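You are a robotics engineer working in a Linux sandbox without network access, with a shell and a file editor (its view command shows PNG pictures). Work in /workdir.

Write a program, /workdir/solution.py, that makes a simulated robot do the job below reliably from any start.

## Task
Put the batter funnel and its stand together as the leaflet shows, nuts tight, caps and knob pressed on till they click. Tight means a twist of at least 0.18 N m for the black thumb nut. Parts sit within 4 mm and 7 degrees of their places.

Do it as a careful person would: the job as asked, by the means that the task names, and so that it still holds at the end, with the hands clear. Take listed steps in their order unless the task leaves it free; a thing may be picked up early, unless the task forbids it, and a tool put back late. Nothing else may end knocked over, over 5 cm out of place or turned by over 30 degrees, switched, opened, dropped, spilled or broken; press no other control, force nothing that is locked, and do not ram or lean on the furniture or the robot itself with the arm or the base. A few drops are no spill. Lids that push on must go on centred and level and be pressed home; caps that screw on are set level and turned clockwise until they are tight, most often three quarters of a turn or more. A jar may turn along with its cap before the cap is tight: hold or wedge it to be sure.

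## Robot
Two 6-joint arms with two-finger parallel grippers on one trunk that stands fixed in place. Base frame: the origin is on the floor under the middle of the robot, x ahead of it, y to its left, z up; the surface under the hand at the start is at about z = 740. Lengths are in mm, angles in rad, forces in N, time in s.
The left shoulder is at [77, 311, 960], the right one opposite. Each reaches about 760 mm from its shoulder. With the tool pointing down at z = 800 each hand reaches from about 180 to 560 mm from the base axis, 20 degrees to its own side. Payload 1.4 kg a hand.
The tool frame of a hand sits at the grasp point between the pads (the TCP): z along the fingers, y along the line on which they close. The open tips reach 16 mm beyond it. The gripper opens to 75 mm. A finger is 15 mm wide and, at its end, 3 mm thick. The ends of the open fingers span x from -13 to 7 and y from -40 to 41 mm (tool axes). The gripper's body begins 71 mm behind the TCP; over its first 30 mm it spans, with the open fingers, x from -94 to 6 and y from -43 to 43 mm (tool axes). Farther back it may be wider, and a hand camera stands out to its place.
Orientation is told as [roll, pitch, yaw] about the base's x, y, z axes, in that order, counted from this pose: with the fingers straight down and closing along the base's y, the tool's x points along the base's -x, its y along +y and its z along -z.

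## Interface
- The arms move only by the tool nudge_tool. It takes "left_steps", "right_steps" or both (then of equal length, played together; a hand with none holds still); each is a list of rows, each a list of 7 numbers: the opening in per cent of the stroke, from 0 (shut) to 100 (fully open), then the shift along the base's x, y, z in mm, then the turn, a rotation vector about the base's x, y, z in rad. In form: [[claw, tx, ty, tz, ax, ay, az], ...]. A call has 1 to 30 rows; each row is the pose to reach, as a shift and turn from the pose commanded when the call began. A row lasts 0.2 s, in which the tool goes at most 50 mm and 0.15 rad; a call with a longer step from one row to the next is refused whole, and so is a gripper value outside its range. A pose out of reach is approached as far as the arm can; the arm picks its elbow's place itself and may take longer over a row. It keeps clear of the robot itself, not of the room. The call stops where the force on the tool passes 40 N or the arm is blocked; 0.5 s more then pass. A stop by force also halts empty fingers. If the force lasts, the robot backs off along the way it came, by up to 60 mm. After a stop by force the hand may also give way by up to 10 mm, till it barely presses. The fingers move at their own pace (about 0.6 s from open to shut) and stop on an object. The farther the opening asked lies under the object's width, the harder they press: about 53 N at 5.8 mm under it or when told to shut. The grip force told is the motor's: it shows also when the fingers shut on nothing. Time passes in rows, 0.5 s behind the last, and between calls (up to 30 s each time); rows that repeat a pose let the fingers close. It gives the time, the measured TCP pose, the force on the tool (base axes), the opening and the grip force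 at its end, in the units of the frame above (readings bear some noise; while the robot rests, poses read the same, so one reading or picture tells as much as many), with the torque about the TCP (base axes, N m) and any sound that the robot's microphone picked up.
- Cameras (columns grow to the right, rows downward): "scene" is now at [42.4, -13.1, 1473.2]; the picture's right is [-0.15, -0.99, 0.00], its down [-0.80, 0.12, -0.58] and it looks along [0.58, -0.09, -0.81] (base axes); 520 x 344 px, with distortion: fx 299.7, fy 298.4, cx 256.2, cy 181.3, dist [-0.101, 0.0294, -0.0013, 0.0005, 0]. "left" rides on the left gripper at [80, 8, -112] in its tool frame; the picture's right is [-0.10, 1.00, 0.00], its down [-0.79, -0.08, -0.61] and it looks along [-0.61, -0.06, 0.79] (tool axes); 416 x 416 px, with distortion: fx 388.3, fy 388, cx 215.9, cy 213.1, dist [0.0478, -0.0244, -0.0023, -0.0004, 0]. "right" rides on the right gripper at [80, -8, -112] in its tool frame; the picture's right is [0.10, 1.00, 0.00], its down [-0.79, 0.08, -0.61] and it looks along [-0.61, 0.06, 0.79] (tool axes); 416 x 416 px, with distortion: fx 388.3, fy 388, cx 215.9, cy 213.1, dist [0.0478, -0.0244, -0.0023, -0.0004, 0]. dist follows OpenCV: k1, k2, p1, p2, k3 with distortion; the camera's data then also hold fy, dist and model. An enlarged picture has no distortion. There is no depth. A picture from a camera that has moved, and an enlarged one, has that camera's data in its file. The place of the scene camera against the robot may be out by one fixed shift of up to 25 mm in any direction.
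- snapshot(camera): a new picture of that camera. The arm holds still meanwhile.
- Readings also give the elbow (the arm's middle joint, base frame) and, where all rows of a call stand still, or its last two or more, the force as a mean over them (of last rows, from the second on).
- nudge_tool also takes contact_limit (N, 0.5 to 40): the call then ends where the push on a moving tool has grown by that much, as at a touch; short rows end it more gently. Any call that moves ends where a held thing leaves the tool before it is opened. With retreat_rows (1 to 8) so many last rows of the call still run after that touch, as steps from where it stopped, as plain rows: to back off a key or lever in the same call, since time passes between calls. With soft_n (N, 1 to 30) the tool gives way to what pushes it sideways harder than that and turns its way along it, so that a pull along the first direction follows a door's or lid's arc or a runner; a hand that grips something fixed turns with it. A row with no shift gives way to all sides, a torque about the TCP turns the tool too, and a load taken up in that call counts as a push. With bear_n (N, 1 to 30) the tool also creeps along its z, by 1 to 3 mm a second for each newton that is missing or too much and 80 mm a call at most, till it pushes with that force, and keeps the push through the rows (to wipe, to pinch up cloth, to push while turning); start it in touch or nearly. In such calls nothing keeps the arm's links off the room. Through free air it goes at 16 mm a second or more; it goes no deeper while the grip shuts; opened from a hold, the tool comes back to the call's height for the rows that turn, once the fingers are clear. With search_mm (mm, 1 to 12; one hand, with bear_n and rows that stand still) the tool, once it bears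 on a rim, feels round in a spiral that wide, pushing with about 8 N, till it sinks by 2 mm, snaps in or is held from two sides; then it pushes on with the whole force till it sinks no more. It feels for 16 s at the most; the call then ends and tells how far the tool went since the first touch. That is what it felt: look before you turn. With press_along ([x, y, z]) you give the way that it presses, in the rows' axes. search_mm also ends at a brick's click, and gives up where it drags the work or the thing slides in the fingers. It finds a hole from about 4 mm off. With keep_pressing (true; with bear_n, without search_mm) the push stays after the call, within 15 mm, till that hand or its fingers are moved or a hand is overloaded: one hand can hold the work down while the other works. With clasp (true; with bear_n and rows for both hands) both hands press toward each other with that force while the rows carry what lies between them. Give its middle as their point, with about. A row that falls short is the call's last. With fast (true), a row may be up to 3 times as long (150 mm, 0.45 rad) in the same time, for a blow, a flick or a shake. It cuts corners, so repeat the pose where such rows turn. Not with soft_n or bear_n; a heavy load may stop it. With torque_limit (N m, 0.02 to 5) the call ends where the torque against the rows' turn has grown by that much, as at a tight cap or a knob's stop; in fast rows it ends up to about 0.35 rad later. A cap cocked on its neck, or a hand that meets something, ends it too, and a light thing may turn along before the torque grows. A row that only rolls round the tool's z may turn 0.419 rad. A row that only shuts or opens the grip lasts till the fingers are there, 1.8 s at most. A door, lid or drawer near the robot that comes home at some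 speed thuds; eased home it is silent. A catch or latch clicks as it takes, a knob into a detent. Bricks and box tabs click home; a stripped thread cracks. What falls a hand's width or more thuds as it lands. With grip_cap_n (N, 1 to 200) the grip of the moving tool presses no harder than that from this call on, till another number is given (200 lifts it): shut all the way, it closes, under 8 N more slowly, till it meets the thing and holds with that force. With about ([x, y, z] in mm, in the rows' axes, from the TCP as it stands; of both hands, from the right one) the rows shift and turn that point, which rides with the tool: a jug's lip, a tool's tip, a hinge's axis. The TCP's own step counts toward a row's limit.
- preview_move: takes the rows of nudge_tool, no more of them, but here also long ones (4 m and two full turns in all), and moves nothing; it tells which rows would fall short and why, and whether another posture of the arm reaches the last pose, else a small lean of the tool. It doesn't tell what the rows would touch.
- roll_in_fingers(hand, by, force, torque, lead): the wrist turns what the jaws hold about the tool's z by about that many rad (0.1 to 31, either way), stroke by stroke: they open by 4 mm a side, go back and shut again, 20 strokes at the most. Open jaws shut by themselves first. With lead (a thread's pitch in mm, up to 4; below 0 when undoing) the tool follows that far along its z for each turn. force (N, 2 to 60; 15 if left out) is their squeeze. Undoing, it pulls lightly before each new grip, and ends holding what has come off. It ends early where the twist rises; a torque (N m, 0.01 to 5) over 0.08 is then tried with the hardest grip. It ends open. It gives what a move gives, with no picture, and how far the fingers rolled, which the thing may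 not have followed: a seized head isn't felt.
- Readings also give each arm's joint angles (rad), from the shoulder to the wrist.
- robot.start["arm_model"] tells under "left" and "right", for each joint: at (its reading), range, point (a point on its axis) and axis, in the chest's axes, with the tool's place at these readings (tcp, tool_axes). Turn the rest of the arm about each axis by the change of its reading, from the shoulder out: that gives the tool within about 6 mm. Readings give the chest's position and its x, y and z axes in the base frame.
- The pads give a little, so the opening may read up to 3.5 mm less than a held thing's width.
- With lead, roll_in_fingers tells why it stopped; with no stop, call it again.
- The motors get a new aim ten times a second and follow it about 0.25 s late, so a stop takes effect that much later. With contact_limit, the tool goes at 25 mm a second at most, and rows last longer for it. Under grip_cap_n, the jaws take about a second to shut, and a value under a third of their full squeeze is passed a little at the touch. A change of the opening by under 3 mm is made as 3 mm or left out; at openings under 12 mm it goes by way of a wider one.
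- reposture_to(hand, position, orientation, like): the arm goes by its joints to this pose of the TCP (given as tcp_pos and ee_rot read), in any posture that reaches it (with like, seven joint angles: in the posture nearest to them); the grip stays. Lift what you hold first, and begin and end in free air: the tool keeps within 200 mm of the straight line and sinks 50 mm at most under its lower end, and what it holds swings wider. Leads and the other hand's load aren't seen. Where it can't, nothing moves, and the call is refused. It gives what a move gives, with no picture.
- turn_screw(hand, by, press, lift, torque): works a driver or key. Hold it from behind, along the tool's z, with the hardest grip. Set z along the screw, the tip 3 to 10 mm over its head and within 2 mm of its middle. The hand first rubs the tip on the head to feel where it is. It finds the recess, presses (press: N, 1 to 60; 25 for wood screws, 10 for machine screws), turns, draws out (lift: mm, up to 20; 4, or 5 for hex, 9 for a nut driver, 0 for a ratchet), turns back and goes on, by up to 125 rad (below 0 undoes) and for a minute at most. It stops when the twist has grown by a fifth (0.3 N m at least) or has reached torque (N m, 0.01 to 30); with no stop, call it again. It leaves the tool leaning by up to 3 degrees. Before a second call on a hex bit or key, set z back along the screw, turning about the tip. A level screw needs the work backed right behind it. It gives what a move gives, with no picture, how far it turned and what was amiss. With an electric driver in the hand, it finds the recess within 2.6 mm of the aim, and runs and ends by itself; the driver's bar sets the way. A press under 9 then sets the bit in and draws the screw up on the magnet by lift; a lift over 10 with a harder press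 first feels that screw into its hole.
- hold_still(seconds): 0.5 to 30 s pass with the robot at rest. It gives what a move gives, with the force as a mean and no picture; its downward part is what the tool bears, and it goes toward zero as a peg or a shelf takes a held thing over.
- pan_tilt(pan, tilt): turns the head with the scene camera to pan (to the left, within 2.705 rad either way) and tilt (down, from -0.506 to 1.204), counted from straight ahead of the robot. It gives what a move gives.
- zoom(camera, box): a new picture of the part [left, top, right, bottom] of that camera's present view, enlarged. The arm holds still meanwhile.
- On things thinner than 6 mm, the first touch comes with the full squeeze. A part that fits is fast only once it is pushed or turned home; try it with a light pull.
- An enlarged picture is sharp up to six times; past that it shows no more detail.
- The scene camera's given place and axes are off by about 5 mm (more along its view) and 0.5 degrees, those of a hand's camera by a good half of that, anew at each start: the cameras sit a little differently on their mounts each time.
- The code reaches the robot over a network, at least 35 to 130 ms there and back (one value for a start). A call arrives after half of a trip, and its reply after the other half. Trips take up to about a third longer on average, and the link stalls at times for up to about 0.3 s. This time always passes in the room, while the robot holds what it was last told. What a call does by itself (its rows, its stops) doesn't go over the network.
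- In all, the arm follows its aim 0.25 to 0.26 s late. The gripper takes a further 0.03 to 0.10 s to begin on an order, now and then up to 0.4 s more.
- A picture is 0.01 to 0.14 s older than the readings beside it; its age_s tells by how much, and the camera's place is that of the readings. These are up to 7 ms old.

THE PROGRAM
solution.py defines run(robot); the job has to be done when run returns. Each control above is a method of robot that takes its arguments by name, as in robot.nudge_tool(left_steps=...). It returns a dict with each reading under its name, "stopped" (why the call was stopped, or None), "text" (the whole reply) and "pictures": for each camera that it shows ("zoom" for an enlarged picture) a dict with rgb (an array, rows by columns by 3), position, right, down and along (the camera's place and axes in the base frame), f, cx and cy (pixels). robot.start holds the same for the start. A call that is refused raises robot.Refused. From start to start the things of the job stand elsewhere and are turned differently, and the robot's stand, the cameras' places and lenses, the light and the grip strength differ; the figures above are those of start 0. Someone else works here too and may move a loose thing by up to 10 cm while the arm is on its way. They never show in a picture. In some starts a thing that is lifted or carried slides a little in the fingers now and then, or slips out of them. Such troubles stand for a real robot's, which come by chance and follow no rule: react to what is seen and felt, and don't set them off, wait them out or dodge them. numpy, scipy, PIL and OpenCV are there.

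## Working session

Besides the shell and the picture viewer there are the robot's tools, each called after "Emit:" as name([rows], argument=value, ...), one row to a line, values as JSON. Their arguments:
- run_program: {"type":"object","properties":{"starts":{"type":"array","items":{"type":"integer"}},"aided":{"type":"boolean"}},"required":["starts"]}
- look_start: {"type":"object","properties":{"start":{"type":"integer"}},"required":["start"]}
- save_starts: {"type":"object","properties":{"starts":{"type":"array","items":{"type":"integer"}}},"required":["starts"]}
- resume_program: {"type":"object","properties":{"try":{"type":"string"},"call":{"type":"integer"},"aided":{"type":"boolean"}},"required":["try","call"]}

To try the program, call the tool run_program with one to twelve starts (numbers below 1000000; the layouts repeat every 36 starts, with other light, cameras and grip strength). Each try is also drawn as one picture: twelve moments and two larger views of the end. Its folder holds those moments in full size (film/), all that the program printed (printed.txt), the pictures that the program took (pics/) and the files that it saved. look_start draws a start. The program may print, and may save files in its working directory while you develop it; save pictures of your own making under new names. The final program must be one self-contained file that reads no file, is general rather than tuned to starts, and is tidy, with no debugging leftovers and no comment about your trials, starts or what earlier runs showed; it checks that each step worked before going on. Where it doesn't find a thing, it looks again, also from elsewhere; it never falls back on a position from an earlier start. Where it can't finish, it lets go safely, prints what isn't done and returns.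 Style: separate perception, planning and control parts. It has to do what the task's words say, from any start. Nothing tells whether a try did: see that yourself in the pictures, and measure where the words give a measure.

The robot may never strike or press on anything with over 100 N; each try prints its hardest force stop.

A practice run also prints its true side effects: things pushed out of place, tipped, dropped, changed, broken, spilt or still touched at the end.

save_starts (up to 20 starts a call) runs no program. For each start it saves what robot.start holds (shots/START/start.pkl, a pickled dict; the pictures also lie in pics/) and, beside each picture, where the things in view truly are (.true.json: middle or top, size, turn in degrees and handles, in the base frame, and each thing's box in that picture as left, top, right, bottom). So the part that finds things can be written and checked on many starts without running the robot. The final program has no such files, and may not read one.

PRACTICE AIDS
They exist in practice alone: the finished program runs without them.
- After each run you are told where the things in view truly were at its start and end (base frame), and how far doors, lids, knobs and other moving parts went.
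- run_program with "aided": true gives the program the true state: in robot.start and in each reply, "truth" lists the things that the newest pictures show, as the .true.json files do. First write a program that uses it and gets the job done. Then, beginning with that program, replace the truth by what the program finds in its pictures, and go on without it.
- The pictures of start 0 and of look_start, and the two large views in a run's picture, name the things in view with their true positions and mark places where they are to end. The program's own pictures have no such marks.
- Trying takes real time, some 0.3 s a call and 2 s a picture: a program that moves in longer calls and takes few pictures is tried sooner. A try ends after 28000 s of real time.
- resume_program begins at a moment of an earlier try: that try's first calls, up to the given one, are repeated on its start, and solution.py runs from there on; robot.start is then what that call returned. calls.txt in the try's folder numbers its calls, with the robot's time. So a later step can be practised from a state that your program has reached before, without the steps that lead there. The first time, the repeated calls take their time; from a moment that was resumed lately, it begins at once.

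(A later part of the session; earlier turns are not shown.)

```bash
cd /workdir && cat src/a_geometry.py src/b_shapes.py
```

```text
"""Assembles the batter funnel and its stand as the leaflet shows.

The file has four parts: models (shapes, arm), perception, planning and control.
Lengths are in mm, angles in rad; poses are 4 x 4 matrices; a twist is (shift, turn).
World poses are told in the frame of the stand: its axis is x = y = 0, and z is the base's height.
"""
import itertools
from contextlib import suppress
from dataclasses import dataclass, field
from functools import cached_property, lru_cache

import cv2
import numpy as np
from scipy.sparse.csgraph import dijkstra
from scipy.spatial import ConvexHull
from scipy.spatial.distance import cdist
from scipy.spatial.transform import Rotation

# ======================================================================================
# Geometry
# ======================================================================================

EX, EY, EZ = np.eye(3)


def unit(v):
    v = np.asarray(v, float)
    return v / np.maximum(np.linalg.norm(v, axis=-1, keepdims=True), 1e-12)


def skew(w):
    return np.array([[0.0, -w[2], w[1]], [w[2], 0.0, -w[0]], [-w[1], w[0], 0.0]])


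def rot(w):
    """The rotation matrix of a rotation vector."""
    return cv2.Rodrigues(np.asarray(w, float))[0]


def turning(axis, angle):
    """The rotations about a unit axis by one angle or by a stack of angles."""
    K, angle = skew(axis), np.asarray(angle, float)[..., None, None]
    return np.eye(3) + np.sin(angle) * K + (1 - np.cos(angle)) * (K @ K)


def rotvec(R):
    return Rotation.from_matrix(R).as_rotvec()


def swing(a, b):
    """The smallest rotation that takes the direction a to b."""
    a, b = unit(a), unit(b)
    axis = np.cross(a, b)
    if np.linalg.norm(axis) < 1e-9:
        axis = np.cross(a, EY if abs(a[1]) < 0.9 else EX)
    return rot(unit(axis) * angle_between(a, b))


def angle_between(a, b):
    return np.arctan2(np.linalg.norm(np.cross(a, b)), np.dot(a, b))


def pose(R=np.eye(3), p=(0, 0, 0)):
    T = np.zeros(np.broadcast_shapes(np.shape(R)[:-2], np.shape(p)[:-1]) + (4, 4))
    T[..., :3, :3], T[..., :3, 3], T[..., 3, 3] = R, p, 1
    return T


def moved(T, shift):
    return pose(T[..., :3, :3], T[..., :3, 3] + shift)


def inverse(T):
    return pose(T[:3, :3].T, -T[:3, :3].T @ T[:3, 3])


def apply(T, X):
    """The points X of the frame T (or of each frame of a stack) in the frame that T is told in."""
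    X = np.asarray(X, float)
    return X @ np.swapaxes(T[..., :3, :3], -1, -2) + (T[..., :3, 3] if X.ndim == 1 else T[..., None, :3, 3])


def small_pose(twist):
    return pose(rot(twist[3:]), twist[:3])


def adjoint(T):
    """Takes a twist in the frame T to the frame that T is told in."""
    A = np.zeros((6, 6))
    A[:3, :3] = A[3:, 3:] = T[:3, :3]
    A[:3, 3:] = skew(T[:3, 3]) @ T[:3, :3]
    return A


def between(A, B, share):
    turn = rotvec(B[:3, :3] @ A[:3, :3].T)
    return pose(rot(turn * share) @ A[:3, :3], A[:3, 3] + share * (B[:3, 3] - A[:3, 3]))


def spread(shift, turn):
    """The covariance of a twist with these standard deviations (one or three of each)."""
    return np.diag(np.r_[np.ones(3) * shift, np.ones(3) * turn] ** 2)


def rounded_box(x0, x1, y0, y1, radius, steps=5):
    corners = [(x1 - radius, y1 - radius), (x0 + radius, y1 - radius),
               (x0 + radius, y0 + radius), (x1 - radius, y0 + radius)]
    return [(x + radius * np.cos(a), y + radius * np.sin(a)) for k, (x, y) in enumerate(corners)
            for a in (k + np.linspace(0, 1, steps + 1)) * np.pi / 2]


def prism(outline, z0, z1):
    return [(x, y, z) for z in (z0, z1) for x, y in outline]


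def box(x0, x1, y0, y1, z0, z1):
    return list(itertools.product((x0, x1), (y0, y1), (z0, z1)))


class Shape:
    """A solid made of lathed pieces and convex hulls.

    A lathed piece is (x, y, profile): the profile's (radius, z) points run with the material on their left.
    """

    CREASE = 0.8

    def __init__(self, lathes=(), hulls=()):
        self.lathes = [(x, y, np.array(p, float)) for x, y, p in lathes]
        self.faces = np.array([[x, y, *p[i], *p[i + 1]] for x, y, p in self.lathes
                               for i in range(len(p) - 1)]).reshape(-1, 6)
        self.planes, ridges, corners = [], [], []
        for points in hulls:
            hull = ConvexHull(np.array(points, float))
            self.planes.append(np.unique(hull.equations.round(4), axis=0))
            corners.append(hull.points)
            for i, near in enumerate(hull.neighbors):
                for k, j in enumerate(near):
                    na, nb = hull.equations[i, :3], hull.equations[j, :3]
                    if i < j and na @ nb < 0.9999:
                        ridges.append(np.r_[hull.points[np.delete(hull.simplices[i], k)].ravel(), na, nb])
        self.ridges = np.array(ridges).reshape(-1, 12)
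        for x, y, p in self.lathes:
            r = p[:, 0].max()
            corners.append(box(x - r, x + r, y - r, y + r, p[:, 1].min(), p[:, 1].max()))
        corners = np.vstack(corners)
        self.low, self.high = corners.min(0), corners.max(0)
        self.middle = (self.low + self.high) / 2
        self.corners = np.array(list(itertools.product(*zip(self.low, self.high))))

    @cached_property
    def skin(self):
        """Points on the surface, about 7 mm apart."""
        points = [np.linspace(r[:3], r[3:6], int(np.linalg.norm(r[3:6] - r[:3]) / 7) + 2) for r in self.ridges]
        for x, y, r0, z0, r1, z1 in self.faces:
            for r, z in np.linspace((r0, z0), (r1, z1), int(np.hypot(r1 - r0, z1 - z0) / 9) + 1, endpoint=False):
                a = np.linspace(0, 2 * np.pi, 4 * int(r / 4 + 1.5), endpoint=False)
                points.append(np.c_[x + r * np.cos(a), y + r * np.sin(a), z + 0 * a])
        return np.unique(np.vstack(points).round(2), axis=0)

    def meets(self, X, Y):
        """At which share of their length the lines from X to Y first meet the shape; infinite where they don't."""
        X, D = np.broadcast_arrays(X, np.where(np.abs(Y - X) < 1e-9, 1e-9, Y - X))
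        t0, t1 = (self.low - X) / D, (self.high - X) / D
        near = np.maximum(np.minimum(t0, t1).max(1), 0) <= np.minimum(np.maximum(t0, t1).min(1), 1)
        shares = np.full(len(X), np.inf)
        if near.any():
            shares[near] = self._first_cuts(X[near], D[near])
        return shares

    def blocks(self, X, Y):
        return np.isfinite(self.meets(X, Y))

    def _first_cuts(self, X, D):
        cx, cy, r0, z0, r1, z1 = self.faces.T
        px, py, pz = X[:, :1] - cx, X[:, 1:2] - cy, X[:, 2:] - z0
        dx, dy, dz = D[:, :1], D[:, 1:2], D[:, 2:]
        height = np.where(np.abs(z1 - z0) < 1e-3, 1e-3, z1 - z0)
        slope = (r1 - r0) / height
        r = r0 + slope * pz
        a = dx * dx + dy * dy - (slope * dz) ** 2
        b = px * dx + py * dy - r * slope * dz
        square = b * b - a * (px * px + py * py - r * r)
        first = np.full(len(X), np.inf)
        for sign in (-1, 1):
            t = (sign * np.sqrt(np.maximum(square, 0)) - b) / np.where(np.abs(a) < 1e-9, 1e-9, a)
            along = (pz + t * dz) / height
            cut = (square > 0) & (t > 0) & (t < 1) & (along >= 0) & (along <= 1)
            first = np.minimum(first, np.where(cut, t, np.inf).min(1, initial=np.inf))
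        for planes in self.planes:
            rate = D @ planes[:, :3].T
            t = -(X @ planes[:, :3].T + planes[:, 3]) / np.where(np.abs(rate) < 1e-9, 1e-9, rate)
            enter, leave = np.where(rate <= -1e-9, t, 0).max(1, initial=0), np.where(rate > -1e-9, t, 1).min(1, initial=1)
            first = np.minimum(first, np.where(enter < leave, enter, np.inf))
        return first

    def normals(self, X):
        return unit(np.stack([self.distance(X + 0.2 * axis) - self.distance(X - 0.2 * axis) for axis in np.eye(3)], 1))

    def distance(self, X):
        """How far the points X lie outside the shape."""
        best = np.full(len(X), np.inf)
        for x, y, p in self.lathes:
            q = np.c_[np.hypot(X[:, 0] - x, X[:, 1] - y), X[:, 2]][:, None] - p
            edge = np.roll(p, -1, 0) - p
            t = np.clip((q * edge).sum(2) / np.maximum((edge * edge).sum(1), 1e-9), 0, 1)
            gap = np.linalg.norm(q - t[..., None] * edge, axis=2).min(1)
            spans = (q[..., 1] > 0) != (q[..., 1] > edge[:, 1])
            right = (edge[:, 0] * q[..., 1] - edge[:, 1] * q[..., 0]) * np.sign(edge[:, 1]) > 0
            best = np.minimum(best, np.where((spans & right).sum(1) % 2, -gap, gap))
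        for planes in self.planes:
            best = np.minimum(best, (X @ planes[:, :3].T + planes[:, 3]).max(1))
        return best

    def edges(self, eye, step):
        """The outlines and creases that face the eye, as rows of point, tangent, outward normal, is-outline."""
        rows = []

        def add(X, tangent, na, nb, sharp):
            fa, fb = ((eye - X) * na).sum(1) > 0, ((eye - X) * nb).sum(1) > 0
            rows.append(np.c_[X, tangent, unit(na + nb), fa != fb][(fa != fb) | (fa & fb & sharp)])

        for x, y, p in self.lathes:
            d = unit(np.diff(p, axis=0))
            nr, nz = d[:, 1], -d[:, 0]
            for i in range(0 if np.allclose(p[0], p[-1]) else 1, len(p) - 1):
                if p[i, 0] > 0:
                    count = int(max(10, 2 * np.pi * p[i, 0] / step))
                    a = (np.arange(count) + 0.5) * 2 * np.pi / count
                    out = np.c_[np.cos(a), np.sin(a), 0 * a]
                    add([x, y, p[i, 1]] + p[i, 0] * out, np.cross(EZ, out), nr[i - 1] * out + nz[i - 1] * EZ,
                        nr[i] * out + nz[i] * EZ, d[i - 1] @ d[i] < self.CREASE)
            ex, ey = eye[0] - x, eye[1] - y
            for i in np.flatnonzero(nr > 0.05):
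                c = (nr[i] * p[i, 0] - nz[i] * (eye[2] - p[i, 1])) / (nr[i] * np.hypot(ex, ey) + 1e-9)
                count = int(np.linalg.norm(p[i + 1] - p[i]) / step + 0.7)
                if abs(c) < 1 and count:
                    rz = p[i] + np.outer((np.arange(count) + 0.5) / count, p[i + 1] - p[i])
                    for a in np.arctan2(ey, ex) + np.array([1, -1]) * np.arccos(c):
                        out = np.array([np.cos(a), np.sin(a), 0])
                        rest = np.r_[d[i, 0] * out + d[i, 1] * EZ, nr[i] * out + nz[i] * EZ, 1]
                        rows.append(np.c_[[x, y, 0] + rz[:, :1] * out + rz[:, 1:] * EZ, np.tile(rest, (count, 1))])
        if len(self.ridges):
            start, run = self.ridges[:, :3], self.ridges[:, 3:6] - self.ridges[:, :3]
            length = np.linalg.norm(run, axis=1)
            at = np.arange(step / 2, length.sum(), step)
            k = np.searchsorted(np.cumsum(length), at)
            share = 1 - (np.cumsum(length)[k] - at) / length[k]
            na, nb = self.ridges[k, 6:9], self.ridges[k, 9:]
            add(start[k] + share[:, None] * run[k], unit(run[k]), na, nb, (na * nb).sum(1) < self.CREASE)
        return np.vstack(rows)
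# ======================================================================================
# Models of the parts, their surroundings and the hand
# ======================================================================================

TABLE_Z, BOARD_Z, PLATE_Z = 740.0, 752.0, 766.0
TABLE_EDGE, BOARD_HALF = -212.0, np.array([160.0, 430.0])
SOCKETS = [(76 * np.cos(a), 76 * np.sin(a)) for a in np.radians([0, 135, -135])]
STUDS = [(0.0, 76.0), (0.0, -76.0)]
PEGS = [(-98.0, 24.0), (-98.0, -24.0)]
LEG_HOLDERS = [(125.0, 269.0), (125.0, 327.0), (125.0, 385.0)]
ROD_HOLDER, FUNNEL_HOLDER, RING_REST = (115.0, -155.0), (70.0, -310.0), (-30.0, 310.0)
SHOULDER, RING_THICKNESS, STUD_TOP, EAR_Z, EAR_THICKNESS, BRIDGE_TOP, COLLAR_TOP = 136.0, 6.6, 47.0, 106.0, 2.6, 26.0, 98.0


def tube(inner, outer, z0, z1):
    return [(inner, z0), (outer, z0), (outer, z1), (inner, z1), (inner, z0)]


def dome(radius, height, fillet):
    return [(radius - fillet * (1 - np.cos(a)), height - fillet * (1 - np.sin(a)))
            for a in np.linspace(0, np.pi / 2, 5)] + [(0, height)]


def lathed(profile):
    return Shape([(0, 0, profile)])


def nozzle(tip, bore):
    return lathed([(bore, 1.2), (bore + 1.2, 0), (11, 0), (11, 10.5), (tip, 22.5), (bore, 22.5), (bore, 1.2)])


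PLATE = Shape([(x, y, [(11.5, 0), (11.5, 24), (7.75, 24), (6.25, 22.5), (6.25, 0)]) for x, y in SOCKETS]
              + [(x, y, [(0, 0), (2.55, 0), (2.55, 13), (1.5, 15), (0, 15)]) for x, y in PEGS]
              + [(0, 0, [(31.5, 0), (31.5, 4.2), (28.6, 4.2), (28.6, 0)])],
              [prism(rounded_box(-119.6, 94.7, -94.6, 94.6, 21.6), -10.4, 0)])
SOCKETS_AND_PEGS = Shape(PLATE.lathes[:5])
LEG = lathed([(0, 0), (5, 0), (6, 1), (6, SHOULDER), (3.5, SHOULDER), (3.5, 148.9), (2, 152), (0, 152)])
CUP = lathed([(0, 0), (27.5, 0), (27.5, 22), (25.1, 22), (25.1, 2.4), (0, 2.4)])
NARROW_NOZZLE, WIDE_NOZZLE = nozzle(5.5, 2.9), nozzle(6.0, 3.3)
CAP = lathed([(0, 11), (3.6, 11), (3.6, 1.3), (4.9, 0), (8.9, 0)] + dome(8.9, 13.7, 3.6))
KNOB = lathed([(0, 14), (3.6, 14), (3.6, 1.3), (4.9, 0), (12, 0), (13, 1)] + dome(13, 22, 4))
NUT = lathed([(3.2, 1), (4.2, 0), (7.3, 0), (7.3, 3.8), (12.6, 3.8), (12.6, 14), (7.35, 14), (7.3, 13.95), (3.2, 13.95),
              (3.2, 1)])
SPRING = lathed(tube(5.5, 6.9, 0, 26))
ROD = lathed([(0, 0), (5.2, 0), (5.2, 25.4), (10.65, 30.8), (3.5, 36.8), (3.5, 94), (8, 94), (8, COLLAR_TOP),
              (3.5, COLLAR_TOP), (3.5, 155.8), (1.8, 161), (0, 161)])
RING = Shape([(0, 0, [(58.3, 0), (70.1, 0), (70.1, 6.25), (60.4, 6.25), (58.3, 4.3), (58.3, 0)])]
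             + [(x, y, tube(4.0, 11.4, 0, RING_THICKNESS)) for x, y in SOCKETS]
             + [(x, y, [(0, 0), (11.4, 0), (11.4, RING_THICKNESS), (2.85, RING_THICKNESS), (2.85, STUD_TOP - 1.5),
                        (2, STUD_TOP), (0, STUD_TOP)]) for x, y in STUDS])
FUNNEL = Shape([(0, 0, [(5.7, 0), (6.9, 0), (6.9, 24.5), (54.7, 88), (54.7, 126), (53.5, 126), (53.5, 88.3),
                        (5.7, 25), (5.7, 0)])]
               + [(x, y, tube(3.9, 10.7, EAR_Z, EAR_Z + EAR_THICKNESS)) for x, y in STUDS])
BRIDGE = Shape([(x, y, [(3.3, 0), (7.6, 0), (7.6, 25.9), (3.3, 26.02), (3.3, 0)]) for x, y in STUDS]
               + [(0, 0, [(4, 25), (4, 26.05), (0, 26.05)])],
               [prism(rounded_box(-13, 13, -88.3, 88.3, 11), 19.2, BRIDGE_TOP)])

BOARD = Shape(hulls=[prism(rounded_box(-160, 160, -430, 430, 12), TABLE_Z, BOARD_Z)])
HOLDERS = Shape([(x, y, tube(7.1, 13.9, BOARD_Z, BOARD_Z + 21.5)) for x, y in LEG_HOLDERS]
                + [(*ROD_HOLDER, tube(6, 13, BOARD_Z, BOARD_Z + 19.6)),
                   (*FUNNEL_HOLDER, tube(8.9, 24, BOARD_Z, BOARD_Z + 22.7))],
                [box(RING_REST[0] + x - 3.8, RING_REST[0] + x + 3.8, RING_REST[1] - 74, RING_REST[1] + 74,
                     BOARD_Z, BOARD_Z + 10) for x in (-38, 33.5)])
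TABLE = Shape(hulls=[box(TABLE_EDGE, 500, -720, 720, TABLE_Z - 40, TABLE_Z)])
TOWEL = Shape(hulls=[box(25, 340, 490, 690, TABLE_Z, TABLE_Z + 50)])
LEAFLET = Shape(hulls=[box(200, 400, -260, 300, TABLE_Z, TABLE_Z + 1) + box(280, 400, -260, 300, 1060, 1061)])
LOW_CLUTTER, TALL_CLUTTER = (Shape(hulls=[box(TABLE_EDGE, 500, -720, 720, TABLE_Z - 40, BOARD_Z + height)]) for height in (22, 125))
PLATFORM = Shape(hulls=[box(-200, 172, -420, 420, 850, 893)])

# A finger as (z, x of its slanted front edge, thickness); its back edge is straight.
FINGER_SECTIONS = np.array([(16, -5, 3), (-18, -33.5, 8.5), (-37, -52, 17), (-47, -71, 21),
                            (-55, -94, 25), (-72, -94, 25)], float)
FINGER_BACK = 7.0
PAD = np.array([1.0, 0.0, 9.0])
FULL_OPENING = 75.0
OPEN_FINGERTIPS = Shape(hulls=[[(x, side * (FULL_OPENING / 2 + y), z)
                                for z, xs, ys in ((16, (-5.4, 6.5), (0.2, 3.0)), (-18, (-33.5, 7.5), (0.95, 8.5)))
                                for x in xs for y in ys] for side in (1, -1)])


LIMBS = [lathed([(0, -30), (50, -30), (50, 110), (80, 150), (80, 335), (0, 335)]),
         lathed([(0, -30), (58, -30), (58, 290), (0, 290)]), lathed([(0, -45), (60, -45), (95, 30), (95, 100), (0, 100)])]


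@lru_cache(None)
def hand_shape(opening):
    """The hand as it hides things from the cameras."""
    slices = [[(x, side * (opening / 2 + y), z) for z, front, thickness in sections
               for x in (front - 0.5, FINGER_BACK + 0.5) for y in (0.2, thickness + 0.5)]
              for side in (1, -1) for sections in (FINGER_SECTIONS[:2], FINGER_SECTIONS[1:])]
    return Shape([(-44, 0, [(0, -200), (31, -200), (31, -92), (0, -92)])], slices + [box(-94, 9, -43, 43, -92, -63)])


@lru_cache(None)
def hand_balls(opening):
    """Balls (x, y, z, radius) that cover the hand. Away from the fingertips they are wider, for safety."""
    balls = []
    for z in (14.5, 10, 4, -3, -11, -20, -31, -44, -60):
        front, thickness = (np.interp(-z, -FINGER_SECTIONS[:, 0], FINGER_SECTIONS[:, k]) for k in (1, 2))
        r = thickness / 2
        for x in np.linspace(front + r, FINGER_BACK - r, int((FINGER_BACK - front) / (2 * r + 3)) + 2):
            balls += [(x, side * (opening / 2 + r), z, r + max(0.0, -0.06 * z)) for side in (1, -1)]
    balls += [(x, y, -81, 17) for x in np.linspace(-83, -4, 5) for y in np.linspace(-33, 33, 4)]
    balls += [(-44, 0, z, 38) for z in (-110, -140, -172)] + [(-80, 0, -102, 24)]
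    balls += [(x, 0, -122, 12) for x in (0, 18, 36, 54)]
    return np.array(balls + [(86, 0, -119, 26)], float)


@dataclass(eq=False)
class Rest:
    """A way to lie on a level floor: the tilt from upright and, if a part may be set down so, how far off that."""

    tilt: float
    leeway: float = 0.0


@dataclass(eq=False)
class Kind:
    """A kind of part. A hold is a point between the pads, the fingers' heading there and the width they meet.

    The shape looks the same after each of so many turns about its axis (0: any). Homes are its holders on the board,
    and insert is the radius of a core of another colour.
    """

    name: str
    shape: Shape
    colour: str
    holds: list
    rests: list
    turns: int = 0
    flips: bool = False
    squeeze: float = 30.0
    homes: tuple = ()
    insert: float = 0.0

    @property
    def width(self):
        return self.holds[0][2]

    @property
    def size(self):
        return (self.shape.high - self.shape.low).max()

    @property
    def large(self):
        return self.size > 80

    @cached_property
    def symmetries(self):
        count = self.turns or 24
        spins = pose(turning(EZ, np.arange(count) * 2 * np.pi / count))
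        flip = pose(turning(EX, np.pi), self.shape.high[2] * EZ)
        return np.concatenate([spins, spins @ flip]) if self.flips else spins

    def aligned(self, T, like):
        """Of the poses that look the same as T, the one whose axes lie nearest to those of another pose."""
        options = T @ self.symmetries
        T = options[(options[:, :3, :3] * like[:3, :3]).sum((1, 2)).argmax()]
        return T if self.turns else pose(swing(like[:3, 2], T[:3, 2]) @ like[:3, :3], T[:3, 3])

    def orientations(self, tilt, step):
        """The axes of the poses with this tilt, about a step apart."""
        level = abs(np.sin(tilt)) < 0.01
        if level and not self.turns:
            return turning(EY, [tilt])
        whole = 2 * np.pi / (self.turns if level else 1 + self.flips)
        headings = turning(EZ, np.linspace(0, whole, int(whole / step) + 1, endpoint=False))
        spins = turning(EZ, [0.0] if level or not self.turns else [-0.6, 0.0, 0.6])
        return (headings[:, None] @ turning(EY, tilt) @ spins).reshape(-1, 3, 3)

    def centred(self, R, middle):
        return pose(R, middle - R @ self.shape.middle)

    def half_height(self, R):
        return -((self.shape.skin - self.shape.middle) @ R[2]).min()


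def across(width, *heights):
    return [((0, 0, z), 0.0, width) for z in heights]


def along_wall(radius, z, width, degrees):
    return [((radius * np.cos(a), radius * np.sin(a), z), a + side * np.pi / 2, width)
            for a in np.radians(degrees) for side in (1, -1)]


LYING, UPSIDE_DOWN = np.pi / 2, np.pi
NOZZLE_RESTS = [Rest(0, 0.55), Rest(LYING), Rest(1.97, 0.2), Rest(UPSIDE_DOWN)]
CAP_RESTS = [Rest(0, 0.5), Rest(LYING, 0.37), Rest(UPSIDE_DOWN)]
RING_HOLDS = along_wall(64, 3.5, 12, [side * a for side in (1, -1) for a in (25, 45, 65, 112, 160)] + [180])
KINDS = {kind.name: kind for kind in [
    Kind("wide nozzle", WIDE_NOZZLE, "yellow", across(22, 4, 8), NOZZLE_RESTS),
    Kind("narrow nozzle", NARROW_NOZZLE, "blue", across(22, 4, 8), NOZZLE_RESTS),
    Kind("drip cup", CUP, "red", across(55, 13), [Rest(0, 0.55), Rest(LYING, 0.2), Rest(UPSIDE_DOWN)], squeeze=15.0),
    Kind("leg", LEG, "steel", across(12, 115, 90), [Rest(LYING, 0.02)], homes=[(*xy, BOARD_Z) for xy in LEG_HOLDERS]),
    Kind("carrier ring", RING, "red", RING_HOLDS, [Rest(0, 0.02)], turns=1, squeeze=50.0, homes=[(*RING_REST, BOARD_Z + 10)]),
    Kind("cap", CAP, "black", across(18, 4, 8), CAP_RESTS, squeeze=50.0),
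    Kind("funnel", FUNNEL, "steel", along_wall(54.1, 120, 3, range(-60, 61, 15)), [Rest(0), Rest(1.08, 0.02)], turns=2,
         squeeze=50.0, homes=[(*FUNNEL_HOLDER, BOARD_Z)]),
    Kind("valve rod", ROD, "steel", across(7, 147), [Rest(LYING, 0.02)], homes=[(*ROD_HOLDER, BOARD_Z)]),
    Kind("spring", SPRING, "coiled", across(13.8, 17), [Rest(0, 0.2), Rest(LYING, 0.4)], flips=True, squeeze=15.0),
    Kind("bridge", BRIDGE, "black", [((0, y, 22), np.pi / 2, 26) for y in (-45, -22, 0, 22)], [Rest(0, 0.02)],
         turns=2, squeeze=50.0),
    Kind("thumb nut", NUT, "black", across(25, 7, 11), [Rest(0, 0.37), Rest(LYING, 0.2), Rest(UPSIDE_DOWN)], squeeze=50.0,
         insert=7.35),
    Kind("knob", KNOB, "red", across(26, 7, 14), CAP_RESTS, squeeze=50.0),
]}


@dataclass(eq=False)
class Place:
    """Where a part belongs, in the frame of what carries it.

    The part first engages at the height entry above its place, with its point tip; clear is the height at which it
    can be brought in from the side, and stop the one at which it comes to rest before it is pressed or screwed home.
    The guides are the places of other parts that it has to meet. Sway is its play (shift, turn) once it is fitted.
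    """

    name: str
    kind: str
    carrier: str
    at: tuple
    entry: float
    finish: str = "rest"
    clear: float = 0.0
    tip: tuple = (0.0, 0.0, 0.0)
    guides: tuple = ()
    lever: float = 12.0
    pitch: float = 0.45
    stop: float = 0.0
    sway: tuple = (0.2, 0.004)

    def __post_init__(self):
        self.clear = max(self.clear, self.entry + 14)


LEGS = ("far leg", "left leg", "right leg")
BRIDGE_Z = RING_THICKNESS + EAR_THICKNESS
PLACES = [
    Place("wide nozzle", "wide nozzle", "plate", (*PEGS[1], 0), 15),
    Place("narrow nozzle", "narrow nozzle", "plate", (*PEGS[0], 0), 15),
    Place("drip cup", "drip cup", "plate", (0, 0, 0), 4.2, clear=32, lever=25),
    *[Place(name, "leg", "plate", (x, y, 0), 24, lever=30, pitch=0.6, sway=(0.1, 0.012))
      for name, (x, y) in zip(LEGS, SOCKETS)],
    Place("carrier ring", "carrier ring", "plate", (0, 0, SHOULDER), 16, guides=LEGS, lever=70,
          sway=((1.8, 1.8, 0.3), (0.004, 0.004, 0.025))),
    *[Place("cap on the " + name, "cap", "carrier ring", (x, y, RING_THICKNESS), 16 - RING_THICKNESS, "click",
            pitch=0.3, stop=2) for name, (x, y) in zip(LEGS, SOCKETS)],
    Place("funnel", "funnel", "carrier ring", (0, 0, RING_THICKNESS - EAR_Z), STUD_TOP - RING_THICKNESS, clear=125,
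          tip=(0, 0, EAR_Z), lever=70),
    Place("valve rod", "valve rod", "funnel", (0, 0, 2), 24, clear=140, lever=30, pitch=0.6, sway=(0.3, 0.012)),
    Place("spring", "spring", "valve rod", (0, 0, COLLAR_TOP), 161 - COLLAR_TOP, pitch=0.7),
    Place("bridge", "bridge", "carrier ring", (0, 0, BRIDGE_Z), STUD_TOP - BRIDGE_Z, guides=("valve rod", "funnel"),
          lever=70),
    *[Place(side + " thumb nut", "thumb nut", "carrier ring", (x, y, BRIDGE_Z + BRIDGE_TOP),
            STUD_TOP - BRIDGE_Z - BRIDGE_TOP, "screw", guides=("bridge",), stop=6)
      for side, (x, y) in zip(("left", "right"), STUDS)],
    Place("knob", "knob", "valve rod", (0, 0, 147), 14, "click", guides=("bridge",), stop=3),
]
```

```bash
cd /workdir && cat src/c_kinematics.py src/d_belief.py src/e_matching.py
```

```text
# ======================================================================================
# Model of an arm: yaw, shoulder, elbow, wrist pitch, wrist lean, roll
# ======================================================================================

SHOULDER_OUT, UPPER_ARM, FOREARM, WRIST_DROP = 20.0, 264.0, (245.0, 60.0), 74.0
WRIST_TO_TCP = np.array([-44.0, 0.0, -166.3])
FINGERS_DOWN = np.diag([-1.0, 1.0, -1.0])
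JOINT_LOW = np.array([-2.0, -1.535, 0.42, -1.535, -1.535, -2.059])
JOINT_HIGH = np.array([2.0, 2.059, 3.054, 1.535, 1.535, 2.059])


def chain(q):
    """The tool's pose, and a point and the axis of each joint, for one set of joint angles or a stack of them.

    They are told about the point where the yaw axis is at the shoulder's height.
    """
    yaw = turning(EZ, q[..., 0])
    upper = yaw @ turning(EY, q[..., 1])
    lower = upper @ turning(EY, q[..., 2])
    pitched = lower @ turning(EY, q[..., 3] - np.pi)
    hand = pitched @ turning(EX, q[..., 4]) @ turning(EZ, q[..., 5])
    shoulder = SHOULDER_OUT * yaw[..., 0]
    elbow = shoulder + UPPER_ARM * upper[..., 2]
    wrist = elbow + FOREARM[0] * lower[..., 2] - FOREARM[1] * lower[..., 0]
    knuckle = wrist - WRIST_DROP * pitched[..., 2]
    points = np.stack([0 * shoulder, shoulder, elbow, wrist, knuckle, knuckle], -2)
    axes = np.stack([yaw[..., 2], yaw[..., 1], yaw[..., 1], yaw[..., 1], pitched[..., 0], hand[..., 2]], -2)
    return pose(hand @ FINGERS_DOWN, knuckle + hand @ WRIST_TO_TCP), points, axes


def solve_joints(T, clip=False):
    """The joint angles for one tool pose or a stack of them; unless clipped, not a number where out of reach."""
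    hand = T[..., :3, :3] @ FINGERS_DOWN
    knuckle = T[..., :3, 3] - hand @ WRIST_TO_TCP
    yaw = np.arctan2(knuckle[..., 1], knuckle[..., 0])
    c, s = np.cos(yaw)[..., None], np.sin(yaw)[..., None]
    out, across = c * hand[..., 0, :] + s * hand[..., 1, :], c * hand[..., 1, :] - s * hand[..., 0, :]
    pitch = np.arctan2(out[..., 2], hand[..., 2, 2])
    r = np.hypot(knuckle[..., 0], knuckle[..., 1]) + WRIST_DROP * np.sin(pitch) - SHOULDER_OUT
    z = knuckle[..., 2] + WRIST_DROP * np.cos(pitch)
    forearm = np.hypot(*FOREARM)
    cosine = (r * r + z * z - UPPER_ARM ** 2 - forearm ** 2) / (2 * UPPER_ARM * forearm)
    bend = np.arccos(np.where(np.abs(cosine) <= 1, cosine, np.sign(cosine) if clip else np.nan))
    shoulder = np.arctan2(r, z) - np.arctan2(forearm * np.sin(bend), UPPER_ARM + forearm * np.cos(bend))
    elbow = bend + np.arctan2(FOREARM[1], FOREARM[0])
    return np.stack([yaw, shoulder, elbow, pitch + np.pi - shoulder - elbow,
                     -np.arcsin(np.clip(across[..., 2], -1, 1)), np.arctan2(across[..., 0], across[..., 1])], -1)


def travel(a, b):
    """The length of the tool's way between two sets of joint angles at its fastest, 1 rad counting as 335 mm."""
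    T = chain(np.linspace(a, b, 7))[0]
    turns = np.arccos(np.clip(((T[1:, :3, :3] * T[:-1, :3, :3]).sum((1, 2)) - 1) / 2, -1, 1))
    return 6 * max(np.linalg.norm(np.diff(T[:, :3, 3], axis=0), axis=1).max(), 335 * turns.max())


def joint_room(q):
    """How far the nearest joint is from its limit; below zero where the pose can't be had."""
    return np.nan_to_num(np.minimum(q - JOINT_LOW, JOINT_HIGH - q).min(-1), nan=-1.0)


def jacobian(q, at):
    """The shift of a point (told in the tool's frame) and the tool's turn for a turn of each joint."""
    T, points, axes = chain(q)
    return np.c_[np.cross(axes, apply(T, at) - points), axes].T


def weight_torques(q):
    """What the arm's own weight asks of each joint (N m)."""
    T, points, axes = chain(q)
    masses = [(1.2, points[1:3].mean(0), 1), (1.0, points[2:4].mean(0), 2), (0.45, points[3], 2),
              (0.4, points[4], 3), (0.7, apply(T, [-40, 0, -90]), 5)]
    total = np.zeros(6)
    for mass, centre, last in masses:
        arm = centre - points[:last + 1]
        total[:last + 1] += mass * 9.81e-3 * (arm[:, 0] * axes[:last + 1, 1] - arm[:, 1] * axes[:last + 1, 0])
    return total


def tool_axes(heading, pitch):
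    """The tool's axes with the fingers closing level and leaning by pitch toward the heading."""
    return turning(EZ, heading) @ turning(-EY, pitch) @ FINGERS_DOWN
# ======================================================================================
# Perception: what is believed about arms, cameras and parts (one Kalman filter)
# ======================================================================================


class Belief:
    """The estimates of all quantities that pictures can correct, with their joint covariance."""

    def __init__(self):
        self.P = np.zeros((0, 0))
        self.members = []

    def enlist(self, member, covariance):
        start = len(self.P)
        self.P = np.pad(self.P, (0, len(covariance)))
        self.P[start:, start:] = covariance
        self.members.append(member)
        return slice(start, len(self.P))

    def save(self):
        return [m.value for m in self.members]

    def restore(self, saved, change=None):
        for member, value in zip(self.members, saved):
            member.value = value if change is None else member.changed(value, change[member.at])

    def redefine(self, at, rows, noise):
        """Make the errors at this place a linear function of all present errors, plus noise."""
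        cross = rows @ self.P
        own = cross @ rows.T + noise
        self.P[at, :], self.P[:, at] = cross, cross.T
        self.P[at, at] = own


class Frame:
    """A pose relative to a parent frame (or the world), corrected by a twist in its own axes."""

    def __init__(self, belief, value, covariance, parent=None):
        self.belief, self.value, self.parent = belief, value, parent
        self.at = belief.enlist(self, covariance)

    @staticmethod
    def changed(value, twist):
        return value @ small_pose(twist)

    @property
    def T(self):
        return self.value if self.parent is None else self.parent.T @ self.value

    def sensitivity(self):
        """The frame's twist in the world for each error of the belief."""
        M = np.zeros((6, len(self.belief.P))) if self.parent is None else self.parent.sensitivity()
        M[:, self.at] += adjoint(self.T)
        return M

    def relative_to(self, other):
        """The twist of this frame against another, in its own axes, for each error of the belief."""
        M = self.sensitivity() if other is None else self.sensitivity() - other.sensitivity()
        return adjoint(inverse(self.T)) @ M

    def doubt(self, other, point=(0, 0, 0)):
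        """The covariance of a point of this frame against another frame, in the world's axes."""
        Z = self.T[:3, :3] @ np.c_[np.eye(3), -skew(point)] @ self.relative_to(other)
        return Z @ self.belief.P @ Z.T

    def hand_over(self, parent, noise):
        """From now on the frame rides with another parent."""
        T = self.T
        self.belief.redefine(self.at, self.relative_to(parent), noise)
        self.parent, self.value = parent, T if parent is None else inverse(parent.T) @ T

    def reset(self, T, covariance, parent=None):
        self.belief.redefine(self.at, np.zeros((6, len(self.belief.P))), covariance)
        self.parent, self.value = parent, T if parent is None else inverse(parent.T) @ T

    def loosen(self, noise):
        self.belief.P[self.at, self.at] += noise


class Body(Frame):
    def __init__(self, belief, shape, value, covariance, parent=None):
        super().__init__(belief, value, covariance, parent)
        self.shape = shape


class Solid:
    """A shape that pictures don't correct: it rides with a frame or stands in the world."""

    def __init__(self, shape, frame=None, at=np.eye(4)):
        self.shape, self.frame, self.at = shape, frame, at

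    @property
    def T(self):
        return self.at if self.frame is None else self.frame.T


class ArmErrors:
    """Where the tool truly is for given motor angles.

    The errors are a shift and a tilt of the arm's foot, the joints' offsets, their give under the arm's
    weight, and a small rest that is renewed as the arm travels.
    """

    SHIFT, TILT, OFFSET, SAG, REST = slice(0, 3), slice(3, 6), slice(6, 12), slice(12, 18), slice(18, 24)
    REST_SPREAD = spread(0.5, 0.0015)

    def __init__(self, belief, base, foot, q):
        self.belief, self.base, self.foot, self.q = belief, base, foot, q
        self.value = np.zeros(24)
        sigma = np.r_[[12.0] * 3, [0.002] * 3, 0.012, 0.015, 0.02, 0.06, 0.04, 0.05,
                      0, 0.002, 0.002, 0.01, 0.01, 0, np.sqrt(np.diag(self.REST_SPREAD))]
        self.at = belief.enlist(self, np.diag(sigma ** 2))
        self._memo = (None, None, None, None)

    @staticmethod
    def changed(value, change):
        return value + change

    def root(self):
        return self.base.T @ pose(rot(self.value[self.TILT]), self.foot + self.value[self.SHIFT])

    def _bend(self, q):
        return self.value[self.OFFSET] + self.value[self.SAG] * weight_torques(q)

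    def pose_at(self, q):
        return self.root() @ chain(q + self._bend(q))[0] @ small_pose(self.value[self.REST])

    def joints_for(self, T):
        """The motor angles that truly bring the tool to the pose T."""
        true = solve_joints(inverse(self.root()) @ T @ inverse(small_pose(self.value[self.REST])))
        if np.isnan(true).any():
            return true
        return true - self._bend(true - self._bend(true))

    def rough_joints_for(self, poses):
        """As joints_for, but for a stack of poses and with the sag as it is now."""
        return solve_joints(inverse(self.root()) @ poses) - self._bend(self.q)

    def rough_chain(self, q):
        """The chain in the world for a stack of motor angles, with the sag as it is now."""
        root = self.root()
        T, points, axes = chain(q + self._bend(self.q))
        return root @ T, apply(root, points), axes @ root[:3, :3].T

    @property
    def T(self):
        key = (self.value, self.q, self.base.value)
        if any(a is not b for a, b in zip(key, self._memo)):
            self._memo = (*key, self.pose_at(self.q))
        return self._memo[3]

    def sensitivity(self):
        root = self.root()
        _, points, axes = chain(self.q + self._bend(self.q))
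        joints = adjoint(root) @ np.c_[np.cross(points, axes), axes].T
        M = self.base.sensitivity()
        M[:, self.at] = np.c_[adjoint(root), joints, joints * weight_torques(self.q), adjoint(self.T)]
        return M

    def read(self, q):
        """Take new motor angles; the farther the arm has gone, the less is known of the rest."""
        self.forget(np.exp(-np.linalg.norm(q - self.q) / 0.8))
        self.q = q

    def forget(self, keep, scale=1.0):
        at = slice(self.at.start + self.REST.start, self.at.stop)
        rows = np.zeros((6, len(self.belief.P)))
        rows[:, at] = keep * np.eye(6)
        self.belief.redefine(at, rows, (1 - keep ** 2) * scale ** 2 * self.REST_SPREAD)
        self.value = np.r_[self.value[:self.REST.start], keep * self.value[self.REST]]
# ======================================================================================
# Perception: fitting the edges of known shapes to a picture
# ======================================================================================


class Lens:
    """How a camera, in the place where it is believed to be, maps the world to pixels."""

    def __init__(self, data, camera):
        self.camera, self.T = camera, camera.T
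        self.size = np.array(np.shape(data["rgb"])[1::-1])
        self.f = np.array([data["f"], data.get("fy", data["f"])])
        self.centre = np.array([data["cx"], data["cy"]])
        self.dist = np.array(data.get("dist", np.zeros(5)), float)

    def depth(self, X):
        return (np.asarray(X, float) - self.T[:3, 3]) @ self.T[:3, 2]

    def project(self, X):
        P = (np.asarray(X, float) - self.T[:3, 3]) @ self.T[:3, :3]
        x, y = np.moveaxis(P[..., :2] / np.maximum(P[..., 2:], 1.0), -1, 0)
        if self.dist.any():
            k1, k2, p1, p2, k3 = self.dist
            r = np.minimum(x * x + y * y, 2.0)
            gain = 1 + r * (k1 + r * (k2 + r * k3))
            x, y = (x * gain + 2 * p1 * x * y + p2 * (r + 2 * x * x), y * gain + p1 * (r + 2 * y * y) + 2 * p2 * x * y)
        return np.stack([x, y], -1) * self.f + self.centre

    def inside(self, X, border=3):
        u = self.project(X)
        return (self.depth(X) > 20) & (u > border).all(-1) & (u < self.size - 1 - border).all(-1)

    def rays(self, u):
        lens = np.array([[self.f[0], 0, self.centre[0]], [0, self.f[1], self.centre[1]], [0, 0, 1]])
        flat = cv2.undistortPoints(np.asarray(u, float).reshape(-1, 1, 2), lens, self.dist)[:, 0]
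        return unit(np.c_[flat, np.ones(len(flat))] @ self.T[:3, :3].T)

    def scale_at(self, point):
        """Pixels for each mm at a point."""
        return self.f[0] / max(self.depth(point), 50)

    def on_level(self, u, z):
        rays = self.rays(u)
        return self.T[:3, 3] + rays * ((z - self.T[2, 3]) / rays[:, 2])[:, None]


class Picture(Lens):
    def __init__(self, data, camera):
        super().__init__(data, camera)
        self.rgb = np.asarray(data["rgb"])
        self.tones = (np.sqrt(self.rgb / np.float32(np.percentile(self.rgb, 98) + 20)) * 200).astype(np.float32)
        self.smooth = cv2.GaussianBlur(self.tones, (0, 0), 0.8)
        self._maps = {}

    def edge_maps(self, shrink):
        """How much each pixel of the shrunk picture looks like an edge, for eight directions of its normal."""
        if shrink not in self._maps:
            small = cv2.resize(self.smooth, None, fx=1 / shrink, fy=1 / shrink, interpolation=cv2.INTER_AREA)
            gx, gy = cv2.Sobel(small, cv2.CV_32F, 1, 0) / 8, cv2.Sobel(small, cv2.CV_32F, 0, 1) / 8
            xx, xy, yy = (gx * gx).sum(2), (gx * gy).sum(2), (gy * gy).sum(2)
            maps = []
            for a in np.arange(8, dtype=np.float32) * np.float32(np.pi / 8):
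                across = np.maximum(np.cos(a) ** 2 * xx + np.sin(2 * a) * xy + np.sin(a) ** 2 * yy, 0)
                edge = np.maximum(np.sqrt(across) - 1.5 * np.sqrt(np.maximum(xx + yy - across, 0)), 0)
                maps.append(cv2.GaussianBlur(edge / (edge + 6), (0, 0), 0.9))
            self._maps[shrink] = np.array(maps)
        return self._maps[shrink]

    def nearest_edges(self, u, normals, reach):
        """The offset of the likeliest edge along each normal, and a weight that is zero where there is none."""
        offsets = np.arange(-reach - 1.5, reach + 1.6, 0.5)
        profile = 0
        for aside in (-1.3, 0.0, 1.3):
            line = (u + aside * normals[:, ::-1] * [-1, 1])[:, None] + offsets[:, None] * normals[:, None]
            profile = profile + cv2.remap(self.smooth, line.astype(np.float32), None, cv2.INTER_CUBIC,
                                          borderMode=cv2.BORDER_REPLICATE) / 3
        slope = np.linalg.norm(profile[:, 4:] - profile[:, :-4], axis=2) / 2
        before, here, after = slope[:, :-2], slope[:, 1:-1], slope[:, 2:]
        offsets = offsets[3:-3]
        strength = np.where((here >= before) & (here > after) & (here > 1.5), here / (here + 6), 0)
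        pick = np.arange(len(u)), (strength * np.exp(-0.5 * (offsets / (0.6 * reach)) ** 2)).argmax(1)
        fine = 0.25 * (before - after)[pick] / np.minimum((before - 2 * here + after)[pick], -1e-6)
        return offsets[pick[1]] + np.clip(fine, -0.5, 0.5), strength[pick]


def unhidden(X, eye, bodies):
    """Which of the world points X are hidden from the eye by none of the bodies."""
    seen = np.ones(len(X), bool)
    if len(X):
        low, high = np.minimum(X.min(0), eye), np.maximum(X.max(0), eye)
        for body in bodies:
            corners = apply(body.T, body.shape.corners)
            if (corners.max(0) > low).all() and (corners.min(0) < high).all():
                back = inverse(body.T)
                seen[seen] = ~body.shape.blocks(apply(back, X[seen]), apply(back, eye))
    return seen


def visible_edges(picture, body, others, spacing):
    """Samples (rows of Shape.edges) of the body's edges that the picture should show."""
    T, eye = body.T, picture.T[:3, 3]
    own_eye = apply(inverse(T), eye)
    rows = body.shape.edges(own_eye, spacing * np.linalg.norm(own_eye - body.shape.middle) / picture.f[0])
    rows = rows[picture.inside(apply(T, rows[:, :3]))]
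    blockers = [body] + [b for b in others if b is not body]
    return rows[unhidden(apply(T, rows[:, :3] + 0.25 * rows[:, 6:9]), eye, blockers)]


def edge_geometry(picture, T, rows):
    """Where the samples lie in the picture, their outward normals there, and their motion for a twist of the body."""
    X = apply(T, rows[:, :3])
    u = picture.project(X)
    by_shift = np.stack([(picture.project(X + 0.01 * axis) - u) / 0.01 for axis in T[:3, :3].T], -1)
    tangent = unit(np.einsum("nij,nj->ni", by_shift, rows[:, 3:6]))
    normals = tangent[:, ::-1] * [-1, 1]
    normals *= np.where(np.einsum("ni,nij,nj->n", normals, by_shift, rows[:, 6:9]) < 0, -1, 1)[:, None]
    return u, normals, np.concatenate([by_shift, np.cross(rows[:, None, :3], by_shift)], 2)


def directions(normals):
    """Which of a picture's edge maps suits each normal."""
    return np.rint(np.arctan2(normals[:, 1], normals[:, 0]) / (np.pi / 8)).astype(int) % 8


def search_offset(picture, u, normals, motion):
    """Among the errors x ~ N(0, 1) that move the samples u by motion @ x, the one that suits the picture best."""
    _, size, axes = np.linalg.svd(motion.reshape(-1, motion.shape[2]) / np.sqrt(len(u)), full_matrices=False)
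    axes, size = axes[size > 0.7], size[size > 0.7]
    if len(size) == 0:
        return np.zeros(motion.shape[2])
    keep = np.linspace(0, len(u) - 1, min(len(u), 240)).astype(int)
    u, flat = u[keep], (motion[keep] @ axes.T).reshape(-1, len(size)).T
    direction, rng = directions(normals[keep]), np.random.default_rng(0)
    shrink = int(np.clip(2 ** np.round(np.log2(size[0] / 5)), 1, 8))
    x = 1.3 * rng.standard_normal((int(np.clip(60 * np.prod(1 + size[:3] / (2 * shrink)), 300, 5000)), len(size)))
    x[0] = 0
    for shrink in [s for s in (8, 8, 4, 4, 2, 2, 1, 1, 1) if s <= shrink]:
        maps = picture.edge_maps(shrink)
        where = np.rint((u + (x @ flat).reshape(len(x), -1, 2) + 0.5) / shrink - 0.5).astype(int)
        score = maps[direction, np.clip(where[..., 1], 0, maps.shape[1] - 1),
                     np.clip(where[..., 0], 0, maps.shape[2] - 1)].mean(1)
        best = x[np.argsort(-score * np.exp(-0.012 * (x * x).sum(1)))[:40]]
        jitter = np.minimum(0.7 * shrink / size, 0.5) * rng.standard_normal((600, len(size)))
        x = np.vstack([best, np.repeat(best, 15, 0) + jitter])
    return best[0] @ axes


def edge_hits(offsets, strength, scale):
    return (np.abs(offsets) < 0.9 + 0.12 * scale) * np.minimum(strength / 0.33, 1)


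@dataclass
class Match:
    """A fit of bodies to a picture: the share of their edges that was found, the length of those that should show,
    and what the fit would do to the belief.
    """

    score: float = 0.0
    length: float = 0.0
    surprise: float = 0.0
    belief: Belief = None
    change: np.ndarray = None
    shrinkage: np.ndarray = None
    hits: dict = field(default_factory=dict)

    def score_of(self, body):
        hits = self.hits.get(body, ())
        return np.mean(hits) if len(hits) >= 12 else 0.0

    def accept(self, least=0.45):
        good = self.score >= least and sum(map(len, self.hits.values())) >= 12
        if good:
            self.belief.restore(self.belief.save(), self.change)
            self.belief.P -= (self.shrinkage + self.shrinkage.T) / 2
        return good


def shape_doubt(picture, body, rows):
    """The covariance of the twist that small errors of a shape can feign: mostly a shift along the line of sight."""
    sight = rows[:, :3].mean(0) - apply(inverse(body.T), picture.T[:3, 3])
    extent = rows[:, :3].std(0).max() + 1
    along = np.r_[sight * 0.12 / extent, 0, 0, 0]
    A = adjoint(pose(p=rows[:, :3].mean(0)))
    return A @ spread(0.07, 0.0003 + 0.06 / extent) @ A.T + np.outer(along, along)


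def edge_information(G, offsets, weights, outline, scale, doubt):
    """The normal equations of one body's edges, allowing for outlines that seem a little too wide or narrow."""
    J = np.c_[G, outline]
    H, b = J.T @ (J * weights[:, None]), J.T @ (weights * offsets)
    own = H[6, 6] + 1 / (0.3 ** 2 + (0.06 * scale) ** 2)
    H, b = H[:6, :6] - np.outer(H[:6, 6], H[6, :6]) / own, b[:6] - H[:6, 6] * b[6] / own
    damping = np.linalg.inv(np.eye(6) + H @ doubt)
    return damping @ H, damping @ b


def match(picture, bodies, others=()):
    """Fit the bodies' edges to the picture, within what the belief allows. The belief stays as it is."""
    belief, camera = picture.camera.belief, picture.camera
    picture.T, saved = camera.T, belief.save()
    blockers = list(bodies) + [b for b in others if b not in bodies]
    seen = [(b, visible_edges(picture, b, blockers, 6)) for b in bodies]
    seen = [(b, rows) for b, rows in seen if len(rows) >= 4]
    if not seen:
        return Match()
    bodies = [b for b, _ in seen]
    Z = np.vstack([b.relative_to(camera) for b in bodies])
    units = np.tile([1, 1, 1, 100, 100, 100], len(bodies))
    variance, axes = np.linalg.eigh(Z @ belief.P @ Z.T * np.outer(units, units))
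    axes, sigma = axes[:, variance > 1e-6], np.sqrt(variance[variance > 1e-6])
    twists = (axes * sigma / units[:, None]).reshape(len(bodies), 6, -1)
    gain = belief.P @ Z.T @ (units[:, None] * axes / sigma)

    parts = [edge_geometry(picture, b.T, rows) for b, rows in seen]
    x = search_offset(picture, np.vstack([p[0] for p in parts]), np.vstack([p[1] for p in parts]),
                      np.vstack([p[2] @ B for p, B in zip(parts, twists)]))
    for turn, reach in enumerate((5, 4, 3, 2.5, 2.5)):
        belief.restore(saved, gain @ x)
        picture.T = camera.T
        if turn in (0, 2):
            samples = [visible_edges(picture, b, blockers, 4) for b in bodies]
        found = []
        for body, rows, B in zip(bodies, samples, twists):
            if len(rows):
                u, normals, motion = edge_geometry(picture, body.T, rows)
                scale = picture.scale_at(apply(body.T, body.shape.middle))
                found.append((np.einsum("ni,nij->nj", normals, motion), *picture.nearest_edges(u, normals, reach),
                              rows[:, 9], scale, shape_doubt(picture, body, rows), B, body))
        start = x
        for _ in range(3):
            H, b = np.eye(len(x)), np.zeros(len(x))
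            for G, offsets, strength, outline, scale, doubt, B, _ in found:
                weights = 2 * strength / (1 + ((offsets - G @ B @ (x - start)) / (0.25 * reach)) ** 2)
                A, pull = edge_information(G, offsets, weights, outline, scale, doubt)
                H += B.T @ A @ B
                b += B.T @ (pull + A @ B @ start)
            x = np.linalg.solve(H, b)
    belief.restore(saved)
    picture.T = camera.T
    if not found:
        return Match()
    hits = {body: edge_hits(offsets - G @ B @ (x - start), strength, scale)
            for G, offsets, strength, _, scale, _, B, body in found}
    every = np.concatenate(list(hits.values()))
    return Match(every.mean(), 4 * len(every) / scale, float(np.sqrt(x @ x)), belief, gain @ x,
                 gain @ (np.eye(len(x)) - np.linalg.inv(H)) @ gain.T, hits)
```

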